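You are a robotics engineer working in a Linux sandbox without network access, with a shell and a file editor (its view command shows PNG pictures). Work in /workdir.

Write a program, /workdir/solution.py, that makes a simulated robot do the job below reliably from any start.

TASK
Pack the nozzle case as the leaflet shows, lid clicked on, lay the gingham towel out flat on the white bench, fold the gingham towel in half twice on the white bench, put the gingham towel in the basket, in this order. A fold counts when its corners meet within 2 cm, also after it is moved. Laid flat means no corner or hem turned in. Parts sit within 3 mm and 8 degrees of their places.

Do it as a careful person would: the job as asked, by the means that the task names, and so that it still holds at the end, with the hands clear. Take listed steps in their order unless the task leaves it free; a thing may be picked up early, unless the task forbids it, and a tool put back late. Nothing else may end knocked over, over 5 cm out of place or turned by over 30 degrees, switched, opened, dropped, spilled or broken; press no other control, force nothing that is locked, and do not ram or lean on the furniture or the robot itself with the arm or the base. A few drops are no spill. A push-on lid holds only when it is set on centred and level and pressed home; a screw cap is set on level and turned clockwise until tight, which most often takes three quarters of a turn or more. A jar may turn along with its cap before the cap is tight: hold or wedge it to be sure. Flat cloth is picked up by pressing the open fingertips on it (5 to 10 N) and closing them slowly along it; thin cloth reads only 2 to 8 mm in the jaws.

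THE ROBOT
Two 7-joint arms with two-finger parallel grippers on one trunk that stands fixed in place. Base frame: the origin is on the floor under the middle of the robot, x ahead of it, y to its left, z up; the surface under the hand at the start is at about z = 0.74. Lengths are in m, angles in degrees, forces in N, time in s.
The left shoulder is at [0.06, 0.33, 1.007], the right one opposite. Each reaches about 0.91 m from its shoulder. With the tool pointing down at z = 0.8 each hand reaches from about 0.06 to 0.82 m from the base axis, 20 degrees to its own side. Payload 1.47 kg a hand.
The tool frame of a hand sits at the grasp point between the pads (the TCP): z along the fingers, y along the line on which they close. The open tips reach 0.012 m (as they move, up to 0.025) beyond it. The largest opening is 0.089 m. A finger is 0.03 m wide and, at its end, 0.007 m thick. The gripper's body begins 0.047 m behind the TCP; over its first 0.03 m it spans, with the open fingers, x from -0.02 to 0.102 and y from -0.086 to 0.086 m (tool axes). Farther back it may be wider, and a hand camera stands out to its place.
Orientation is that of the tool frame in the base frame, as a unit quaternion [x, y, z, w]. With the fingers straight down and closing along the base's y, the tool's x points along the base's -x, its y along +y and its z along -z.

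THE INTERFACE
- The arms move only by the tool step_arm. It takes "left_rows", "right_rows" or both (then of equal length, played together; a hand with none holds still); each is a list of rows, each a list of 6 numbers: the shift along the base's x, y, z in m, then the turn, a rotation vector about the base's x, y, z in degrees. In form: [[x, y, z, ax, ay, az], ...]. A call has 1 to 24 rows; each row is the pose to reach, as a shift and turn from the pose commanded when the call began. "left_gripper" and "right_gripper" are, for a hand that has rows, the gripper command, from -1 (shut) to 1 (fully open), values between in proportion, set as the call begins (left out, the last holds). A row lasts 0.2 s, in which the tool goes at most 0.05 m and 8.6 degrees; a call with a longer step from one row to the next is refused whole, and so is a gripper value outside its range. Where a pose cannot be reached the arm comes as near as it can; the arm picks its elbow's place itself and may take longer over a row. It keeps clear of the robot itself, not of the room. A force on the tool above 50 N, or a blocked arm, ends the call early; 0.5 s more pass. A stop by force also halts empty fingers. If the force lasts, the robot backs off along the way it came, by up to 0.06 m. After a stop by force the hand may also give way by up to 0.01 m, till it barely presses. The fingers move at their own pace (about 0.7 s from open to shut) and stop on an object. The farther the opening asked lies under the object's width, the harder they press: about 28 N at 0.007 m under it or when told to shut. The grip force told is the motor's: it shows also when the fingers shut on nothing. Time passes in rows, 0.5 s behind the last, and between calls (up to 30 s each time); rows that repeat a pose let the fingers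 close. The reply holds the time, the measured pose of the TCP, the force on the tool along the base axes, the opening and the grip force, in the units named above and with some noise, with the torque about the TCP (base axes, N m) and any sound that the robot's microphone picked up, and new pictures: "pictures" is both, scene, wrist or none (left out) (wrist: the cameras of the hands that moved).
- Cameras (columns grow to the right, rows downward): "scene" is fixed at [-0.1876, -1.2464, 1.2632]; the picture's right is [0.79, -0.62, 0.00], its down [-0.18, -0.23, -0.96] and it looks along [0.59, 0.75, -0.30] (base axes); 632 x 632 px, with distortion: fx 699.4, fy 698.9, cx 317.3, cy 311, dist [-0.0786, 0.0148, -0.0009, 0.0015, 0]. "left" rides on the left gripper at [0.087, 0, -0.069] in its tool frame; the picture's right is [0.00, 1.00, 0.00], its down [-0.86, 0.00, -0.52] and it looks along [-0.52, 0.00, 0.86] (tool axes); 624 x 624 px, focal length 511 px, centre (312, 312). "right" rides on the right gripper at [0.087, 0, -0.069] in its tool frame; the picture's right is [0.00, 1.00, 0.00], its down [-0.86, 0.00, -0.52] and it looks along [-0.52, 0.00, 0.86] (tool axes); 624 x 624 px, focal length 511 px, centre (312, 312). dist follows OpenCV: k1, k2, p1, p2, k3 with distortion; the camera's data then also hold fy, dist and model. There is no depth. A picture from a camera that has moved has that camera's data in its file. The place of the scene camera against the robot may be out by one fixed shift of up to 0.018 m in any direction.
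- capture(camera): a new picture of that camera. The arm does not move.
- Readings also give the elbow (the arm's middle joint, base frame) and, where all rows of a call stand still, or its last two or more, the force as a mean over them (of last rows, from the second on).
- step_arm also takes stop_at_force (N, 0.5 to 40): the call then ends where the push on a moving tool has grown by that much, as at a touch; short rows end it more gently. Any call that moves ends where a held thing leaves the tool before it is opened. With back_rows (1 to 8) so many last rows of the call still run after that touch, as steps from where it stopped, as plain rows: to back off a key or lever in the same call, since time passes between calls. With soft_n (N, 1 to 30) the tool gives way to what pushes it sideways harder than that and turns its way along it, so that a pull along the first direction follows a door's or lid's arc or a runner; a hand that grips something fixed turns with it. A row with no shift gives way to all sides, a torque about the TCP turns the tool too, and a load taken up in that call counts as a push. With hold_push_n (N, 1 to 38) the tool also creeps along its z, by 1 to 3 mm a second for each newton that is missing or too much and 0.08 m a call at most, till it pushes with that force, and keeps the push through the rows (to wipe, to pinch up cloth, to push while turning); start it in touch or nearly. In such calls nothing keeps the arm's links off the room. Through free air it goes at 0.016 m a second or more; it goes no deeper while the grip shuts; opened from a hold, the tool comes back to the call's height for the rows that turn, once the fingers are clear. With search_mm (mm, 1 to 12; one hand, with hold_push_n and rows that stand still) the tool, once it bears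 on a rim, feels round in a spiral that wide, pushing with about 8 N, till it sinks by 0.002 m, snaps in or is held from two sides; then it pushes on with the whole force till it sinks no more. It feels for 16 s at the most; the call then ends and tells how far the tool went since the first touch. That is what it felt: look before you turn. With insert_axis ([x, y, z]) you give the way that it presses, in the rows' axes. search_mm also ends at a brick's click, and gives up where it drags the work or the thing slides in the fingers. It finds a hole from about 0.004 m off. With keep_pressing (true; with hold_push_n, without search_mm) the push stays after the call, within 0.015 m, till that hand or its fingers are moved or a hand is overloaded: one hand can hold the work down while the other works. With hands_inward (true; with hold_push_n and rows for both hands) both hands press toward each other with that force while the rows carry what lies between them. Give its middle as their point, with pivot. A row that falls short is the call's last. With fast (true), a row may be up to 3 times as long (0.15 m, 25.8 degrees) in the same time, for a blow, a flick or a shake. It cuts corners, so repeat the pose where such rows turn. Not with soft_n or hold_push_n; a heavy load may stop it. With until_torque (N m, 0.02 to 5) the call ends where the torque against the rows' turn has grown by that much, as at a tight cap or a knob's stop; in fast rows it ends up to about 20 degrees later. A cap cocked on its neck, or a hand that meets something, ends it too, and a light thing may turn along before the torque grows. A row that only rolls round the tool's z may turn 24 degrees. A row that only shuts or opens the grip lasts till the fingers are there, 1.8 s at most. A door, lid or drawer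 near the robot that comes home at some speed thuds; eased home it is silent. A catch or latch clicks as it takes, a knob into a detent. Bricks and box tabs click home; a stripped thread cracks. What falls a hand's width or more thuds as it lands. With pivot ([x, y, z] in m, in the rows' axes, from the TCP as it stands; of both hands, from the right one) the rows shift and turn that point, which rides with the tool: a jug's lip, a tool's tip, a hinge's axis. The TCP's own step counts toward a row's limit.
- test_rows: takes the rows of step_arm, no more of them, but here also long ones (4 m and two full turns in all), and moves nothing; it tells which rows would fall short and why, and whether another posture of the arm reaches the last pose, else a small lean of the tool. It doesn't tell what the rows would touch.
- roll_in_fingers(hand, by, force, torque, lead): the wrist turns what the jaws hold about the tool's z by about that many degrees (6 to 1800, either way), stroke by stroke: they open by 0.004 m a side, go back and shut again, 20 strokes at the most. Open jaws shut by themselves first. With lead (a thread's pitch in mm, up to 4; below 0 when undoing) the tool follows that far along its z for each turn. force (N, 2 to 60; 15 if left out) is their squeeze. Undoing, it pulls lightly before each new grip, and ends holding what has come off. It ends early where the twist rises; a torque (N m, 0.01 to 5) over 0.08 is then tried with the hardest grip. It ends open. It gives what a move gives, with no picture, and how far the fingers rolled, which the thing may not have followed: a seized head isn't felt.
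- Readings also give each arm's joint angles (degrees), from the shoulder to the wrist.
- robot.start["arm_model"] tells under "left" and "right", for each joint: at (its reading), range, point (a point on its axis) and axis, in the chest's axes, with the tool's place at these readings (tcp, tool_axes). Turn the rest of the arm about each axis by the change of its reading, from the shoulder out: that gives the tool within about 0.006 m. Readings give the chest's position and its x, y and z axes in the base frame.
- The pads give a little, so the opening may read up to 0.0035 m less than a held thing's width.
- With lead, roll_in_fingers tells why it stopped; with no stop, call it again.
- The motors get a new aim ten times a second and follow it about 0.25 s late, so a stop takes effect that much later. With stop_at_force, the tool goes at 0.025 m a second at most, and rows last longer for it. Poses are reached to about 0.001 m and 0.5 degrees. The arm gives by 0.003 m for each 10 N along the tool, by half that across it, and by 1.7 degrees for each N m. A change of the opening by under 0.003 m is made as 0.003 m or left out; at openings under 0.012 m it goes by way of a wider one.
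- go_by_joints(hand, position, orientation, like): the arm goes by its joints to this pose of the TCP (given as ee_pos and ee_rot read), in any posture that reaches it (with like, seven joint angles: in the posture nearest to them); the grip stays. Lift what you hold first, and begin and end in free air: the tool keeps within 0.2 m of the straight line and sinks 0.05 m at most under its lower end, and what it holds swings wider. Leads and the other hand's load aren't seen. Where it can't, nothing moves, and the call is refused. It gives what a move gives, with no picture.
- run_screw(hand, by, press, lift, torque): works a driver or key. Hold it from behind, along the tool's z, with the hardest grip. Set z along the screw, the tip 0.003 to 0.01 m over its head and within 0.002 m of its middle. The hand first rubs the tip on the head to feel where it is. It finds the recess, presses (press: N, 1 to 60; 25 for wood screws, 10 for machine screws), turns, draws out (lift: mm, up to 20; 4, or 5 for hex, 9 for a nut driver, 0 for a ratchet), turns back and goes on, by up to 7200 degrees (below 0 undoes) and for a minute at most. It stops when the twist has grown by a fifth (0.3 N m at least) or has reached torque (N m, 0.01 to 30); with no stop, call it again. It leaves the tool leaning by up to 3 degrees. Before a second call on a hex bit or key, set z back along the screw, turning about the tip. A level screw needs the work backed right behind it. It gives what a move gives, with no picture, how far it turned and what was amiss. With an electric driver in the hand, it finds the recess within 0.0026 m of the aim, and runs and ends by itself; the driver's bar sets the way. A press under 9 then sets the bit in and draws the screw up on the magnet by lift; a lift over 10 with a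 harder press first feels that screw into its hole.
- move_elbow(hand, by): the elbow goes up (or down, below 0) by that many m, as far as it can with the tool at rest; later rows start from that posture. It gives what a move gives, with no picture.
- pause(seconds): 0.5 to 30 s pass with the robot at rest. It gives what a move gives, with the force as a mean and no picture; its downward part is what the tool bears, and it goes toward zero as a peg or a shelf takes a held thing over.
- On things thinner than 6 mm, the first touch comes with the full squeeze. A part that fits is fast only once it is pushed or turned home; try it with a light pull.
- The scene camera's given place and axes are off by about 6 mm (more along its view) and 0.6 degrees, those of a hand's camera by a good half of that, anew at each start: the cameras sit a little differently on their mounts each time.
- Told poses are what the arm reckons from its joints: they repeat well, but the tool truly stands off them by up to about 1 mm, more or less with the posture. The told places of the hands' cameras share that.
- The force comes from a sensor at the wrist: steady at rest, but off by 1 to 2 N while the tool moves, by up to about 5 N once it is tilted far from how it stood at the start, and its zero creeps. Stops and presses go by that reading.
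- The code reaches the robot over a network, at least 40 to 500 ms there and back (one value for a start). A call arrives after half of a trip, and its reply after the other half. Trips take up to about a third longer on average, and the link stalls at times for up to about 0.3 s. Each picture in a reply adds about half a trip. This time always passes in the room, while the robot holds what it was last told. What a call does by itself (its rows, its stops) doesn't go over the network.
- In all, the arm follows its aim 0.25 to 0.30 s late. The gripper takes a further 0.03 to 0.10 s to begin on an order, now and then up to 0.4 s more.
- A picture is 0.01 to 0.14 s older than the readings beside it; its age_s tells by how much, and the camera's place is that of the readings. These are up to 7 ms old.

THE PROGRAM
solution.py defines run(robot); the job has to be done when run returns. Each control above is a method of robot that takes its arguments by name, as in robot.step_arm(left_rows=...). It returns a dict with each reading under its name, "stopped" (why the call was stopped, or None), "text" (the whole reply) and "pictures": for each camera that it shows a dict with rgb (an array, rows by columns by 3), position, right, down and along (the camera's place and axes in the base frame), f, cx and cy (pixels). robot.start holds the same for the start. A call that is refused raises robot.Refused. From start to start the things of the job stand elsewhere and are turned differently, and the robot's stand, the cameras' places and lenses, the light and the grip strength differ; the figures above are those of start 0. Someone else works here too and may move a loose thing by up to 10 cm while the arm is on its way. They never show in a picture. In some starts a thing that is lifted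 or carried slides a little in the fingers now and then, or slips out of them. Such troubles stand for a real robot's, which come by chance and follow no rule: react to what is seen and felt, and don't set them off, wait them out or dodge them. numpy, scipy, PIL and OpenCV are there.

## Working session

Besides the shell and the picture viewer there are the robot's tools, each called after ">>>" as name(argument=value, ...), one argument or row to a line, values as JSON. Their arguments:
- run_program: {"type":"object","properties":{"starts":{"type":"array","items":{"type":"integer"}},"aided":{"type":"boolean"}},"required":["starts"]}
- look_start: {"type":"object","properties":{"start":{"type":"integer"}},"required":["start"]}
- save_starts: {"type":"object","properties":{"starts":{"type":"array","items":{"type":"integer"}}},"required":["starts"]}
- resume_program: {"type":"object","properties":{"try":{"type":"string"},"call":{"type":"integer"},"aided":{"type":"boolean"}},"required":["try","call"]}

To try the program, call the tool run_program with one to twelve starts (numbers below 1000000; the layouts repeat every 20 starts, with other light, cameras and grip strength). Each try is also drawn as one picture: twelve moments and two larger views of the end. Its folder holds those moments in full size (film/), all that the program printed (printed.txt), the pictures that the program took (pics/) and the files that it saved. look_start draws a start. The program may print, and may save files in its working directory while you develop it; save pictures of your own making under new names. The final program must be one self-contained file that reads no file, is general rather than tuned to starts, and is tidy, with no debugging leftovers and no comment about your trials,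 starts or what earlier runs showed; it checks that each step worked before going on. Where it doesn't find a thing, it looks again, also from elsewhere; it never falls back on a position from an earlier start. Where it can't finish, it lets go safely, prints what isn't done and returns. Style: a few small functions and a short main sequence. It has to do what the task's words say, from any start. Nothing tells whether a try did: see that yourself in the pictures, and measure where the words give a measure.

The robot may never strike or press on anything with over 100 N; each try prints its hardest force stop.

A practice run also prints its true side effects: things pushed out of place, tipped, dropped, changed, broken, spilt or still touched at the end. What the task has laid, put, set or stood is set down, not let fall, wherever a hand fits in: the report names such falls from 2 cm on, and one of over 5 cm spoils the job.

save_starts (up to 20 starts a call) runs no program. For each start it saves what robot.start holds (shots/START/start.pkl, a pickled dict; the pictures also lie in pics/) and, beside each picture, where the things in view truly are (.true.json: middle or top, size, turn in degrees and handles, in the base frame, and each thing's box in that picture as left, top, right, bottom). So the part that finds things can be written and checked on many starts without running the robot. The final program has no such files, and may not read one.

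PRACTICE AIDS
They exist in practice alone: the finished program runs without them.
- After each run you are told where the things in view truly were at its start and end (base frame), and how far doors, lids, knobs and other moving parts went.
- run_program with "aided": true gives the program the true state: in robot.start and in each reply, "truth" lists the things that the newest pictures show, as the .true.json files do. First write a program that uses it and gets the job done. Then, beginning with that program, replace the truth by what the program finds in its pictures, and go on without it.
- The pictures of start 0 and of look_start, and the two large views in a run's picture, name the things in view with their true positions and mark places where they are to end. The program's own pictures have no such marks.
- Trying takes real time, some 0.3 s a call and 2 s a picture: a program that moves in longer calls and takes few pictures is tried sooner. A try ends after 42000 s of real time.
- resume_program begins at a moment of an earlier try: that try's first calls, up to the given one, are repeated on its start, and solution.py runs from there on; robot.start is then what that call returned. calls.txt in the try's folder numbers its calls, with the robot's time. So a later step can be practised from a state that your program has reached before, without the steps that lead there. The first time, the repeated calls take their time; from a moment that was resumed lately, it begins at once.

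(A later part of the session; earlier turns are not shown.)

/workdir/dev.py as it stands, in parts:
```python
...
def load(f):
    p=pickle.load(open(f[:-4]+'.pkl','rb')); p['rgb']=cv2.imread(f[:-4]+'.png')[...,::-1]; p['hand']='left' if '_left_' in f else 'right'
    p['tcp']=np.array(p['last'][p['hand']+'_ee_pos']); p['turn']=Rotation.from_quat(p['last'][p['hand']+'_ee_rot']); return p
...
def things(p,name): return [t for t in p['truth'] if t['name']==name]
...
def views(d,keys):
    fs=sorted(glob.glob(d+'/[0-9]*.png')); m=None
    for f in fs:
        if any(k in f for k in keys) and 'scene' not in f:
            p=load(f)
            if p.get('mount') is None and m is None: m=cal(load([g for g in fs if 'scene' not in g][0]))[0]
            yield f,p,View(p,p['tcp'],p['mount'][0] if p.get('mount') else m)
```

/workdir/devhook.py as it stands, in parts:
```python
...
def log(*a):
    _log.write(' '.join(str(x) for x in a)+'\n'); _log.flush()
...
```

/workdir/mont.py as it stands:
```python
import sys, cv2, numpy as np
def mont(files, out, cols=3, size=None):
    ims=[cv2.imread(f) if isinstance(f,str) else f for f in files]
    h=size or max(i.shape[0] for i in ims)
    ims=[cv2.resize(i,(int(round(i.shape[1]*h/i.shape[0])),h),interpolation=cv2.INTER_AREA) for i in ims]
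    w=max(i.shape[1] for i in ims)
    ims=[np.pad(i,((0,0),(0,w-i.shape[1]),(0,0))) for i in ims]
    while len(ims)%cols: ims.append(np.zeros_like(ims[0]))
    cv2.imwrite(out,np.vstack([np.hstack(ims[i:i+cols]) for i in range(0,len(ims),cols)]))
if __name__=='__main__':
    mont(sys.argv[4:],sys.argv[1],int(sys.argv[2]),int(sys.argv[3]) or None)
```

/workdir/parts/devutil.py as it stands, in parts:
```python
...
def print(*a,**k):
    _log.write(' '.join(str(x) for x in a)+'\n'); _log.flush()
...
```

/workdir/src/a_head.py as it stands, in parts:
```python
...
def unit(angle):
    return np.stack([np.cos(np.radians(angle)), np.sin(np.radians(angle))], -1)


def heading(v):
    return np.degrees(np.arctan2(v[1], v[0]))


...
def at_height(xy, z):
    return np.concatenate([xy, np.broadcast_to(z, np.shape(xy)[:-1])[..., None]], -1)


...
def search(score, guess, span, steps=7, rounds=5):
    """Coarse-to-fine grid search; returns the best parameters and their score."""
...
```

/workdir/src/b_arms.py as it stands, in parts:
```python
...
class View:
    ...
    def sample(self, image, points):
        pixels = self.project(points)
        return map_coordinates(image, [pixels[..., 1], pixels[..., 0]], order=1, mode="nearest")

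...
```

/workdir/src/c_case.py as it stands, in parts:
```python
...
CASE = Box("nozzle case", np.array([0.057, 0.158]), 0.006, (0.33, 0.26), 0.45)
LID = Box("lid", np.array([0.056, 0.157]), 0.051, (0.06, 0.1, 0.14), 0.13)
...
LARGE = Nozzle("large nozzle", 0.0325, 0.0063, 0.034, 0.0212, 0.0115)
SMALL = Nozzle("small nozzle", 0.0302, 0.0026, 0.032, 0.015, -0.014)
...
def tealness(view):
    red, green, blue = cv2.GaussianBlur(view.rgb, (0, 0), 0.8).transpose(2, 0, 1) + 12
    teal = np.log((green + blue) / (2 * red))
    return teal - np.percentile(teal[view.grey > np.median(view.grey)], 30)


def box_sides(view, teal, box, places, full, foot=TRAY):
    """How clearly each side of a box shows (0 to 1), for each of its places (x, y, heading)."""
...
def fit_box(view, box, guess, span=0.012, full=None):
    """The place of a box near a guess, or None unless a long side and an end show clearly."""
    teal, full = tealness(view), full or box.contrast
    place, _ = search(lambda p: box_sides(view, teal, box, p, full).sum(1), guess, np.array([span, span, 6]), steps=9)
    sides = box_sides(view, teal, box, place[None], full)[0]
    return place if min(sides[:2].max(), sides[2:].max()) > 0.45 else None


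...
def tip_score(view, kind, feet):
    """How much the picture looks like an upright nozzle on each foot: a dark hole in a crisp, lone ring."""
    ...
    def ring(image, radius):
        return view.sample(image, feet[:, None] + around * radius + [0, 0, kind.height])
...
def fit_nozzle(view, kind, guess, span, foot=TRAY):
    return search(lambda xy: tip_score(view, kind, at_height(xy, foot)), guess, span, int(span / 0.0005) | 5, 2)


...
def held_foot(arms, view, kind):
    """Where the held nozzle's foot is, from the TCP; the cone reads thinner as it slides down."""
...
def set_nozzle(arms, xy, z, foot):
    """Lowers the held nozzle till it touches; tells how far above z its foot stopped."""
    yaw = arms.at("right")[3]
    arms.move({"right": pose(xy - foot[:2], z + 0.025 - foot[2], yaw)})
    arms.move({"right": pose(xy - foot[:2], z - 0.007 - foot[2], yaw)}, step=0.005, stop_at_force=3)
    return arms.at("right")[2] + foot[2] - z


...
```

```bash
cd /workdir; tail -12 runs/012_start303/log.txt | cut -c1-200; echo; tail -16 runs/012_start306/log.txt | cut -c1-200
```

```text
    65.9 r[0.4062, -0.3798, 0.966]y180 F[0.1, -0.2, 0.3] o88.8   
LOOK 011_right_look_around t= 67.6 real=240 mountq 0.77
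     TRUE large piping nozzle [0.517, -0.398, 0.776] -90.0 tilt 0 [0.756, 0.796]
  > fit_box ( nozzle case [ 0.5067 -0.3796 -0.7094]) = [ 0.5058 -0.3795 -0.3388]
  > find_box ( nozzle case) = [ 0.5058 -0.3795 -0.3388]
  > loose_nozzle ( large nozzle [ 0.5058 -0.3795 -0.3388] ()) = None
    69.8 r[0.3474, -0.3797, 0.9168]y180 F[0.1, 0.1, 0.4] o88.8   
LOOK 012_right_look_around t= 70.7 real=253 mountq 0.77
  > loose_nozzle ( large nozzle [ 0.5058 -0.3795 -0.3388] ()) = None
    72.6 r[0.3428, -0.374, 0.9169]y180 F[0.2, -0.2, -0.1] o88.8   
SETBACK a pose was out of reach
LOOK 013_right_run t= 73.5 real=267 mountq 0.78

LOOK 015_right_look_around t= 88.8 real=358 mountq 0.96
     TRUE nozzle case [0.507, -0.206, 0.76] -94.0 tilt 0 [0.744, 0.777]
     TRUE large piping nozzle [0.523, -0.151, 0.776] -93.0 tilt 0 [0.756, 0.796]
     TRUE large piping nozzle [0.518, -0.224, 0.776] -91.0 tilt 0 [0.756, 0.796]
     TRUE large piping nozzle [0.515, -0.262, 0.776] -94.0 tilt 0 [0.756, 0.796]
     TRUE nozzle case lid [0.59, -0.212, 0.769] -94.0 tilt 0 [0.744, 0.795]
  > fit_box ( nozzle case [ 0.5082 -0.2068 -3.7847]) = [ 0.5079 -0.2066 -3.7847]
  > find_box ( nozzle case) = [ 0.5079 -0.2066 -3.7847]
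  > loose_nozzle ( small nozzle [ 0.5079 -0.2066 -3.7847] ()) = [ 0.3592 -0.1327]
    91.3 r[0.3586, -0.1315, 0.8345]y176 F[0.5, -0.2, 0.5] o27.6 w0.028  
LOOK 016_right_pick_nozzle t= 92.2 real=369 mountq 0.96
    93.5 r[0.3615, -0.1337, 0.7974]y176 F[0.2, -0.3, 0.2] o27.6   STOP stopped in row 2 (right hand): the force on the tool passed its limit at 85 N (the readings are from after the
  ! pick_nozzle ( small nozzle [ 0.3592 -0.1327] 176.2153) RAISED Setback('stopped in row 2 (right hand): the force on the tool passed its limit at 85 N (the readings are from after the stop); the com
SETBACK stopped in row 2 (right hand): the force on the tool passed its limit at 85 N (the readings are from after the stop); the commanded pose is now the measured one
LOOK 017_right_run t= 94.4 real=379 mountq 0.96
     TRUE small piping nozzle [0.329, -0.176, 0.759] -97.0 tilt 0 [0.744, 0.775]
```

```bash
cd /workdir; python3 mont.py v/a.png 4 400 runs/012_start303/011*.png runs/012_start303/012*.png runs/012_start306/016*.png runs/012_start306/017*.png; python3 - <<'EOF'
import pickle,glob
for f in sorted(glob.glob('/workdir/runs/012_start306/01[4567]*.pkl')):
    p=pickle.load(open(f,'rb')); print(f[-30:],[(t['centre'],t['tilt']) for t in p['truth'] if 'small' in t['name']],p['last']['right_joint angles'])
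p=pickle.load(open(glob.glob('/workdir/runs/012_start303/013*.pkl')[0],'rb')); print(p['last']['right_joint angles'],p['last']['right_elbow'],p['last']['left_ee_pos'])
s=pickle.load(open('/workdir/shots/0/start.pkl','rb')); print([j['range'] for j in s['arm_model']['right']['joints']] if 'joints' in s['arm_model']['right'] else s['arm_model']['right'])
EOF
```

```text
t306/014_right_seat_nozzle.pkl [([0.359, -0.134, 0.759], 0), ([0.421, -0.181, 0.759], 0), ([0.353, -0.219, 0.759], 0), ([0.416, -0.266, 0.759], 0)] [24.7, 7.9, -16.6, 128.8, 3.3, 43.9, 10.3]
t306/015_right_look_around.pkl [([0.359, -0.134, 0.759], 0), ([0.421, -0.18, 0.759], 0), ([0.354, -0.219, 0.759], 0), ([0.416, -0.266, 0.759], 0)] [23.4, -38.8, -0.4, 161.4, -23.0, 30.8, 39.9]
t306/016_right_pick_nozzle.pkl [([0.359, -0.134, 0.759], 0), ([0.421, -0.18, 0.759], 0), ([0.354, -0.219, 0.759], 0), ([0.416, -0.266, 0.759], 0)] [34.5, -8.3, -0.8, 150.6, -0.9, 37.3, 38.3]
012_start306/017_right_run.pkl [([0.329, -0.176, 0.759], 0), ([0.421, -0.18, 0.759], 0), ([0.354, -0.219, 0.759], 0), ([0.416, -0.266, 0.759], 0)] [34.2, -1.4, -1.2, 151.1, 0.4, 30.7, 36.6]
[-20.6, -65.5, 15.0, 180.8, 32.8, 37.0, -32.2] [-0.165, -0.2311, 1.1751] [0.4626, 0.0198, 1.0076]
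{'at': [60.54, -32.93, -45.61, 120.08, -23.02, 84.7, -157.92], 'range': [[-175.0, 175.0], [-116.0, 118.0], [-175.0, 175.0], [-3.0, 181.0], [-175.0, 175.0], [-95.0, 178.0], [-175.0, 175.0]], 'point': [[0.06, -0.33, 0.0], [0.06, -0.33, 0.0], [-0.0183, -0.4687, 0.2459], [0.0295, -0.4603, 0.2659], [0.3628, -0.3573, 0.3056], [0.3628, -0.3573, 0.3056], [0.4333, -0.3286, 0.2087]], 'axis': [[0.0, 0.0, 1.0], [-0.8707, 0.4918, 0.0], [-0.2674, -0.4734, 0.8393], [-0.3141, 0.8662, 0.3885], [0.9223, 0.3755, -0.0915], [-0.3771, 0.9262, -0.0009], [0.0011, -0.0006, -1.0]], 'slides': [False, False, False, False, False, False, False], 'tcp': [0.4335, -0.3287, 0.0589], 'tool_axes': [[-1.0, -0.0013, -0.0011], [-0.0013, 1.0, -0.0006], [0.0011, -0.0006, -1.0]]}
```

View /workdir/v/a.png

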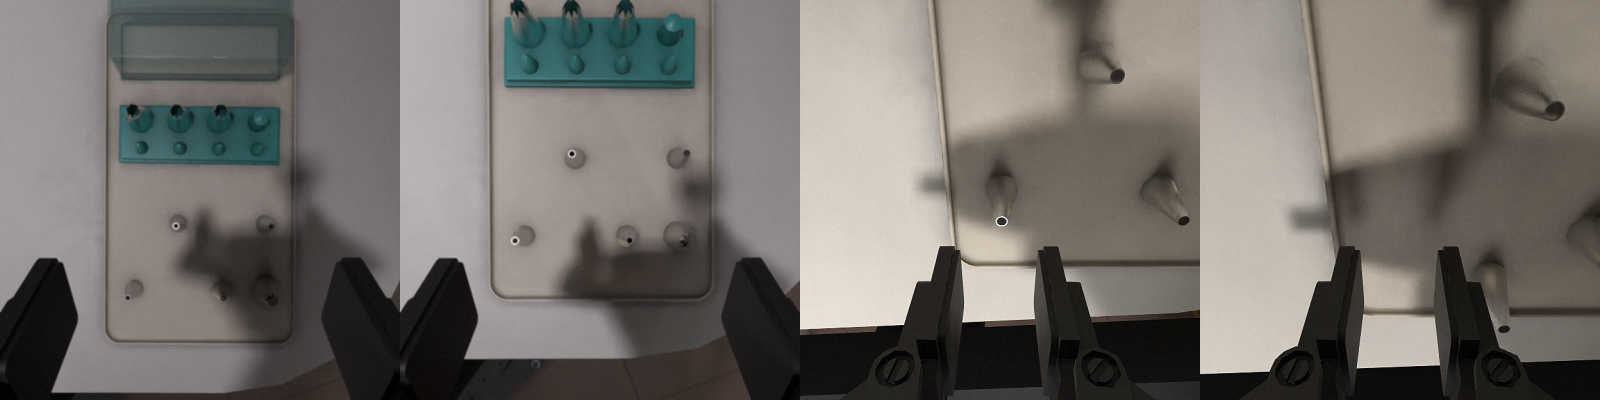

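```bash
cd /workdir; cat > sumnoz.py <<'EOF'
import sys,re,glob
for d in sorted(glob.glob(f'runs/{sys.argv[1]}_start*')):
    out=[]
    for l in open(d+'/log.txt'):
        if 'pick_nozzle (' in l and '= None' in l: out.append('MISS')
        m=re.search(r'> held_foot.*= \[(.*)\]',l)
        if m:
            v=[float(x)*1000 for x in m[1].split()]
            if abs(v[0])+abs(v[1])>0 or v[2]<-35.5: out.append('%s(%.0f,%.0f)'%(l.split('(')[1].split()[0][0],v[0],v[2]))
        m=re.search(r'> set_nozzle.*= (\S+)',l)
        if m and abs(float(m[1]))>0.0025: out.append('set%.0f'%(float(m[1])*1000))
        if '> fit_box' in l and l.strip().endswith('None'): out.append('nofit:'+l.split('(')[1].split()[0])
        if '> loose_nozzle' in l and l.strip().endswith('None'): out.append('noloose')
        if 'heard' in l: out.append(l[l.index('heard'):].strip()+'@'+(re.search(r"hold_push_n': (\d+)",l) or [0,'-'])[1])
        if '> press_lid' in l: out.append('press='+l.split()[-1])
        if 'RAISED' in l or 'SETBACK' in l: out.append(l.strip()[:60])
    print(d[-3:],*out)
EOF
python3 sumnoz.py 012; grep -A13 "> align_lid" runs/012_start308/log.txt | cut -c1-150 | sed 's/stopped in row.*//' | head -14
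cat > t_r4.py <<'EOF'
exec(open('dev.py').read())
for d in sorted(glob.glob('runs/012_start*')):
    E={LARGE:[],SMALL:[]}; out=[]
    for f,p,v in views(d,('pick_nozzle','align_lid')):
        if 'pick' in f:
            t=min([t for t in p['truth'] if 'piping' in t['name']],key=lambda t:np.linalg.norm(t['centre'][:2]-p['tcp'][:2])); K=LARGE if 'large' in t['name'] else SMALL
            n,q=fit_nozzle(v,K,p['tcp'][:2],0.012); E[K].append(np.r_[(n-t['centre'][:2])*1000,q])
        else:
            tr=lambda n:np.r_[things(p,n)[0]['centre'][:2],things(p,n)[0]['yaw']+90]
            c=fit_box(v,CASE,tr('nozzle case'),full=0.12)
            yaw=heading(p['turn'].apply([-1,0,0])); slides=np.linspace(-0.007,0.025,129); places=at_height(p['tcp'][:2]+slides[:,None]*unit(yaw),yaw-90)
            end=box_sides(v,tealness(v),LID,places,0.25,p['tcp'][2]-0.047)[:,3]; out+=['case',None if c is None else (c-tr('nozzle case'))*[1000,1000,1],'lid',(p['tcp'][:2]+slides[end.argmax()]*unit(yaw)-tr('nozzle case lid')[:2])*1000,'q%.2f'%end.max(),'slide %.1f'%(slides[end.argmax()]*1000)]
    print(d[-3:],*[f'{np.mean(e,0)[:2]} q{np.min(e,0)[2]:.2f}' for e in E.values() if e],*out)
EOF
python3 t_r4.py
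```

```text
300 heard: snap@36 press=True
301 noloose heard: snap@36 press=True
302 MISS heard: snap@36 press=True
303 noloose noloose SETBACK a pose was out of reach
304 l(-8,-35) set20 heard: snap@36 press=True
305 l(-0,-37) heard: snap@36 press=True
306 l(-8,-35) set20 ! pick_nozzle ( small nozzle [ 0.3592 -0.1327] 176.2153) RAI SETBACK stopped in row 2 (right hand): the force on the tool
307 heard: snap@36 press=True
308 MISS s(-4,-35) set11 s(-4,-36) set-3 heard: snap@36 press=True
309 heard: snap@36 press=True
310 l(-13,-34) set20 l(-7,-35) set17 heard: snap@36 press=True
311 nofit:nozzle MISS heard: snap@36 press=True
  > align_lid ( [ 0.5095 -0.2769 -1.4014]) = ([ 0.5078 -0.2829  0.86   88.8846  0.      0.    ] [ 0.5079 -0.2769 -1.1154])
    199.7 r[0.5078, -0.2836, 0.8152]y89 F[0.2, 0.1, 0.1] o55.5   
    202.2 r[0.5081, -0.2831, 0.7979]y89 F[0.3, -0.1, 1.5] o56.1  {'stop_at_force': 4} STOP 
    203.8 r[0.5089, -0.2828, 0.7975]y89 F[-2.5, -1.6, 11.1] o56.1  {'hold_push_n': 12} 
    205.0 r[0.5081, -0.2828, 0.7978]y89 F[0.7, -0.2, 3.1] o56.1  {'hold_push_n': 3} 
    206.1 r[0.508, -0.2828, 0.7966]y89 F[0.2, 0.0, 0.5] o71.3 w0.071  
    207.3 r[0.5078, -0.2826, 0.8572]y89 F[0.4, 0.3, 0.4] o71.3   
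    208.3 r[0.5079, -0.2771, 0.8494]y89 F[0.3, 0.2, 0.2] o71.3   
    209.8 r[0.508, -0.2764, 0.8397]y89 F[0.3, 0.1, 0.3] o0.0 w0.000  
    211.5 r[0.508, -0.2771, 0.8262]y89 F[0.3, 0.1, 1.0] o0.0  {'stop_at_force': 4} STOP 
    214.3 r[0.5137, -0.2763, 0.8242]y89 F[-6.6, -0.7, 35.8] o0.0  {'hold_push_n': 36}  heard: snap
    216.1 r[0.5107, -0.2768, 0.825]y89 F[2.2, 0.3, 6.7] o0.0  {'hold_push_n': 6} 
    217.1 r[0.5051, -0.2771, 0.8664]y89 F[0.3, 0.0, 0.6] o0.0   
  > press_lid ( [ 0.5079 -0.2769 -1.1154]) = True
300 [-0.82 -0.29] q1.93 [ 0.09 -0.24] q2.25 case [-1.05  0.98 -0.25] lid [ 0.44 -0.68] q0.65 slide 4.2
301 [-0.6  -0.14] q1.95 [ 0.59 -0.06] q2.19 case [ 0.04  0.83 -0.2 ] lid [-0.56 -1.2 ] q0.61 slide 5.5
302 [-1.6  -0.74] q1.99 [1.35 8.57] q0.14 case [0.08 0.53 0.59] lid [-0.46 -1.77] q0.60 slide 5.8
303 [-0.88  0.33] q1.91
304 [-0.56 -0.46] q2.07 [ 0.29 -0.94] q2.23 case [-0.6   0.45 -0.75] lid [-0.26 -1.55] q0.57 slide 5.2
305 [-1.19 -0.47] q2.08 [-0.19 -0.23] q2.30 case [-0.56  1.27  0.32] lid [ 0.39 -1.05] q0.53 slide 3.8
306 [-0.52 -0.01] q2.07 [1.29 0.5 ] q2.33
307 [-0.31  0.15] q2.11 [0.32 0.3 ] q2.34 case [-0.4   0.77  0.48] lid [-0.33 -0.9 ] q0.56 slide 5.5
308 [-0.62 -0.19] q2.06 [2.56 8.4 ] q0.13 case [-1.13 -0.89 -0.12] lid [-0.78 -1.4 ] q0.56 slide 6.0
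309 [-0.76 -0.17] q1.95 [0.27 0.03] q2.21 case [ 0.38 -0.05 -0.46] lid [ 0.29 -0.6 ] q0.63 slide 5.0
310 [-0.56  0.27] q2.08 [0.17 0.15] q2.29 case [ 0.2  -0.47  0.71] lid [-0.8  -1.77] q0.67 slide 7.8
311 [-4.97 -2.08] q0.00 [ 0.43 -0.74] q2.28 case [ 0.6   1.27 -0.05] lid [ 0.1 -1.5] q0.51 slide 5.5
```

```bash
cd /workdir; cat > t_held2.py <<'EOF'
exec(open('dev.py').read())
X=np.linspace(-0.014,0.014,57); D={LARGE:[],SMALL:[]}
for d in sorted(glob.glob('runs/012_start*'))+[f'runs/004_start{s}' for s in (0,1,2,3,14,17)]:
    for f,p,v in views(d,('seat_nozzle','_carry')):
        for t in [t for t in p['truth'] if 'piping' in t['name'] and t['centre'][2]>0.795]:
            K=LARGE if 'large' in t['name'] else SMALL
            e=p['turn'].inv().apply(np.r_[t['centre'][:2],t['foot_top_z'][0]]-p['tcp'])*1000
            z=K.grip+(K.width-p['last']['right_opening'])*2.4
            if abs(e[0])>2.5 or abs(e[2]-K.grip*1000)>2.5 or t['tilt']>2: print(f[5:22],K.name,e,'z est %.1f'%(z*1000),'tilt',t['tilt'])
            feet=p['tcp']+p['turn'].apply(np.c_[X,0*X,0*X+z]); light=np.log(v.grey+10); detail=np.minimum(np.abs(light-cv2.GaussianBlur(light,(0,0),2))/0.12,1)
            around=at_height(unit(np.arange(0,360,11.25)),0.0); ring=lambda im,r: v.sample(im,feet[:,None]+around*r+[0,0,K.height])
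            a,b,c=(ring(light,K.tip+r) for r in (-0.0006,0,0.0006))
            D[K].append((e[0],tip_score(v,K,feet),ring(detail,K.tip).mean(1),np.minimum(np.abs(a-b)+np.abs(c-b),0.5).mean(1)*2))
for K in D:
    for w in ([1,0,0],[0,1,0],[0,0,1],[0.2,0,1],[0.1,1,1]):
        err=np.array([X[np.argmax(np.dot(w,x[1:]))]*1000-x[0] for x in D[K]]); print(K.name,w,len(err),'median %.1f'%np.median(err),np.sort(err)[[0,1,2,3,-3,-2,-1]])
EOF
python3 t_held2.py
```

```text
012_start304/005_ large nozzle [ 1.28 -0.48 35.5 ] z est 34.7 tilt 3
012_start305/013_ large nozzle [ 1.22  0.11 37.2 ] z est 36.6 tilt 0
012_start306/011_ large nozzle [ 0.11 -0.84 34.7 ] z est 34.7 tilt 3
012_start310/011_ large nozzle [ 0.28 -0.58 34.5 ] z est 35.2 tilt 4
012_start310/012_ large nozzle [ 1.88 -0.44 36.  ] z est 35.2 tilt 12
004_start1/021_ri small nozzle [-9.04 -0.18 31.86] z est 34.6 tilt 0
004_start17/027_r small nozzle [-0.21  0.4  34.9 ] z est 35.1 tilt 0
large nozzle [1, 0, 0] 75 median -5.1 [-13.88 -12.21  -8.53  -8.28  -3.56  -3.    -2.28]
large nozzle [0, 1, 0] 75 median -1.1 [-4.41 -4.4  -3.9  -3.7   0.62  0.79  1.62]
large nozzle [0, 0, 1] 75 median -0.9 [-2.38 -2.2  -2.18 -2.08  0.79  0.89  1.62]
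large nozzle [0.2, 0, 1] 75 median -1.7 [-7.28 -6.57 -6.03 -5.97  0.12  0.22  0.3 ]
large nozzle [0.1, 1, 1] 75 median -1.0 [-4.7  -4.41 -4.4  -4.31  0.5   0.73  0.79]
small nozzle [1, 0, 0] 63 median -0.6 [-4.96 -3.53 -3.04 -2.27  0.73  0.84  0.99]
small nozzle [0, 1, 0] 63 median -0.5 [-4.96 -4.03 -3.04 -1.58  1.49  3.5   3.64]
small nozzle [0, 0, 1] 63 median -0.5 [-4.46 -4.03 -3.04 -1.77  0.84  0.86  0.99]
small nozzle [0.2, 0, 1] 63 median -0.6 [-4.96 -3.53 -3.04 -1.77  0.73  0.84  0.99]
small nozzle [0.1, 1, 1] 63 median -0.5 [-4.96 -3.04 -3.03 -1.76  0.73  0.84  1.49]
```

```bash
cd /workdir && ls && cat src/a_head.py src/b_arms.py
```

```text
build.py
crop.py
dev.py
devhook.py
exp1.py
exp2.py
exp3.py
exp6.py
exp7.py
exp9.py
layouts.pkl
m_noz.py
mont.py
parts
pics
runs
shots
solution.py
src
start0
sumlog.py
sumnoz.py
t_cal.py
t_cal2.py
t_case.py
t_held0.py
t_held1.py
t_held2.py
t_noz0.py
t_noz1.py
t_noz2.py
t_noz3.py
t_r.py
t_r2.py
t_r3.py
t_r4.py
v
"""Packs the nozzle case, then spreads the gingham towel, folds it twice and lays it in the basket."""
from collections import namedtuple
from itertools import product

import cv2
import numpy as np
from scipy.ndimage import map_coordinates
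from scipy.spatial.transform import Rotation

BENCH = 0.74
WIDE = 0.089
BOTH, LEFT, RIGHT = ("left", "right"), ("left",), ("right",)
SHOULDER = {"left": np.array([0.06, 0.33, 1.007]), "right": np.array([0.06, -0.33, 1.007])}
MOUNT = np.array([0.0, -0.0388, -0.104])


class Setback(Exception):
    """A step did not go as planned; the caller looks again and tries anew."""


# ---------------------------------------------------------------- geometry

def unit(angle):
    return np.stack([np.cos(np.radians(angle)), np.sin(np.radians(angle))], -1)


def heading(v):
    return np.degrees(np.arctan2(v[1], v[0]))


def wrap(angle, about=0.0, period=360.0):
    return about + (angle - about + period / 2) % period - period / 2


def at_height(xy, z):
    return np.concatenate([xy, np.broadcast_to(z, np.shape(xy)[:-1])[..., None]], -1)


def pose(xy, z, yaw=180.0, pitch=0.0):
    """Tool pose; the camera faces towards yaw, and a pitch of -31 makes it look straight down."""
    return np.array([xy[0], xy[1], z, yaw, pitch, 0.0])


def overhead(xy, z):
    """The pose that puts the hand's camera straight over a point, at this height."""
    return pose(np.asarray(xy) - [0.039, 0], z - 0.104, 180, -31)


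def rotation(p):
    return Rotation.from_euler("ZYX", [p[3], -p[4], p[5]], degrees=True) * Rotation.from_quat([0, 1, 0, 0])


def leaned(hand, p):
    """The pose with the tool leaned outwards as far as the arm needs to reach it."""
    out = heading(p[:2] - SHOULDER[hand][:2])
    for lean in range(0, 50, 2):
        q = p + np.r_[0, 0, 0, 0, lean * unit(out - p[3])]
        along = rotation(q).apply([0, 0, 1])
        wrist = q[:3] - 0.247 * along - SHOULDER[hand]
        if np.hypot(wrist @ along, np.linalg.norm(np.cross(wrist, along)) - 0.076) < 0.63:
            break
    return q


def search(score, guess, span, steps=7, rounds=5):
    """Coarse-to-fine grid search; returns the best parameters and their score."""
    grid = np.array(list(product(np.linspace(-1, 1, steps), repeat=len(guess))))
    for level in range(rounds):
        tries = guess + grid * span * (2.5 / steps) ** level
        scores = score(tries)
        guess = tries[np.argmax(scores)]
    return guess, scores.max()


# ---------------------------------------------------------------- cameras and arms

class View:
    """One picture of a hand camera, which stands off the TCP by mount (in the camera's axes)."""

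    def __init__(self, picture, tcp, mount):
        self.rgb = picture["rgb"].astype(np.float32)
        self.grey = self.rgb.mean(2)
        self.axes = np.array([picture["right"], picture["down"], picture["along"]])
        self.position = tcp + mount @ self.axes
        self.f, self.centre = picture["f"], np.array([picture["cx"], picture["cy"]]) - 0.5

    def project(self, points):
        local = (points - self.position) @ self.axes.T
        return self.f * local[..., :2] / np.maximum(local[..., 2:], 1e-3) + self.centre

    def sees(self, points, margin=0):
        return np.all(np.abs(self.project(points) - self.centre) < self.centre - margin, -1)

    def sample(self, image, points):
        pixels = self.project(points)
        return map_coordinates(image, [pixels[..., 1], pixels[..., 0]], order=1, mode="nearest")

    def on_plane(self, pixels, z):
        rays = at_height((pixels - self.centre) / self.f, 1.0) @ self.axes
        return self.position[:2] + rays[..., :2] * (z - self.position[2]) / np.minimum(rays[..., 2:], -1e-3)


def fit_mount(picture, tcp, turn):
    """Where the hand's camera really sits, from the outline of the wide open fingers."""
    view, along = View(picture, tcp, MOUNT), np.linspace(0.15, 0.9, 12)[:, None]
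    edge = np.array([-0.015, 0.045, 0.012]) + np.vstack([along * [0.03, 0, 0], along * [0, 0, -0.012]])
    edge = np.vstack([edge, edge * [1, -1, 1]])
    outward = np.tile(np.repeat([[0, 0, 1.0], [-1, 0, 0]], 12, 0), (2, 1))
    points = np.array([tcp + turn.apply(edge + outward * d / 1000) for d in (0.4, 1.2, 4, -0.4, -1.2, -4)])
    dark = np.median(view.sample(view.grey, tcp + turn.apply(edge * [0.3, 1, 0])))
    light = np.clip((view.grey - dark) / (dark + 30), 0.2, 1.2)

    def score(mounts):
        values = view.sample(light, points - ((mounts - MOUNT) @ view.axes)[:, None, None])
        return (values[:, :3] - values[:, 3:]).mean((1, 2))
    return search(score, MOUNT, np.array([0.008, 0.008, 0.014]), steps=9)


class Arms:
    """Absolute poses and calibrated pictures on top of the robot's relative rows."""

    def __init__(self, robot):
        self.robot, self.last = robot, robot.start
        self.yaw = {"left": 180 + self.last["left_joint angles"][6], "right": 180 - self.last["right_joint angles"][6]}
        self.mount = {hand: (MOUNT, 0.0) for hand in BOTH}
        for hand in BOTH:
            if hand in self.last["pictures"]:
                self.view(hand)

    def at(self, hand):
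        turn = Rotation.from_quat(self.last[hand + "_ee_rot"]) * Rotation.from_quat([0, 1, 0, 0]).inv()
        yaw, pitch, roll = turn.as_euler("ZYX", degrees=True)
        return np.r_[self.last[hand + "_ee_pos"], wrap(yaw, self.yaw[hand]), -pitch, roll]

    def opening(self, hand):
        return self.last[hand + "_opening"]

    def view(self, hand):
        picture, here = self.last["pictures"][hand], self.at(hand)
        if self.opening(hand) > WIDE - 0.001 and self.mount[hand][1] < 0.9:
            self.mount[hand] = max(self.mount[hand], fit_mount(picture, here[:3], rotation(here)), key=lambda m: m[1])
        return View(picture, here[:3], self.mount[hand][0])

    def look(self, hand):
        self.hold([hand], pictures="wrist")
        return self.view(hand)

    def play(self, rows, width=None, **options):
        """Plays equally long lists of poses; tells whether a touch that was asked for ended them."""
        for first in range(0, len(next(iter(rows.values()))), 24):
            call = dict(options)
            for hand, poses in rows.items():
                here, part = self.at(hand), poses[first:first + 24]
                call[hand + "_rows"] = [
                    np.r_[p[:3] - here[:3], (rotation(p) * rotation(here).inv()).as_rotvec(degrees=True)].tolist()
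                    for p in part]
                if width is not None:
                    call[hand + "_gripper"] = float(np.clip(2 * width / WIDE - 1, -1, 1))
            self.last = self.robot.step_arm(**call)
            self.yaw.update({hand: self.at(hand)[3] for hand in rows})
            stop = self.last["stopped"]
            if stop and "stop_at_force" in options and "changed by" in stop:
                return True
            if stop:
                raise Setback(stop)
            off = max(np.linalg.norm(self.at(h)[:3] - poses[first:first + 24][-1][:3]) for h, poses in rows.items())
            if off > 0.015 and "hold_push_n" not in options:
                raise Setback("a pose was out of reach")
        return False

    def move(self, paths, step=0.048, rest=0, **options):
        """Moves one or both hands in straight lines through a pose or a list of poses."""
        ways = {h: [self.at(h)] + [leaned(h, p) for p in np.atleast_2d(path)] for h, path in paths.items()}
        rows = {hand: [] for hand in ways}
        for leg in range(1, len(next(iter(ways.values())))):
            spans = [way[leg] - way[leg - 1] for way in ways.values()]
            count = max(max(np.linalg.norm(s[:3]) / step, np.linalg.norm(s[3:]) / 7.0) for s in spans)
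            for hand, way in ways.items():
                rows[hand] += list(np.linspace(way[leg - 1], way[leg], max(int(np.ceil(count)), 1) + 1)[1:])
        return self.play({hand: r + r[-1:] * rest for hand, r in rows.items()}, **options)

    def rise(self, hands, by, **options):
        return self.move({hand: self.at(hand) + [0, 0, by, 0, 0, 0] for hand in hands}, **options)

    def hold(self, hands, rows=1, **options):
        return self.play({hand: [self.at(hand)] * rows for hand in hands}, **options)
```

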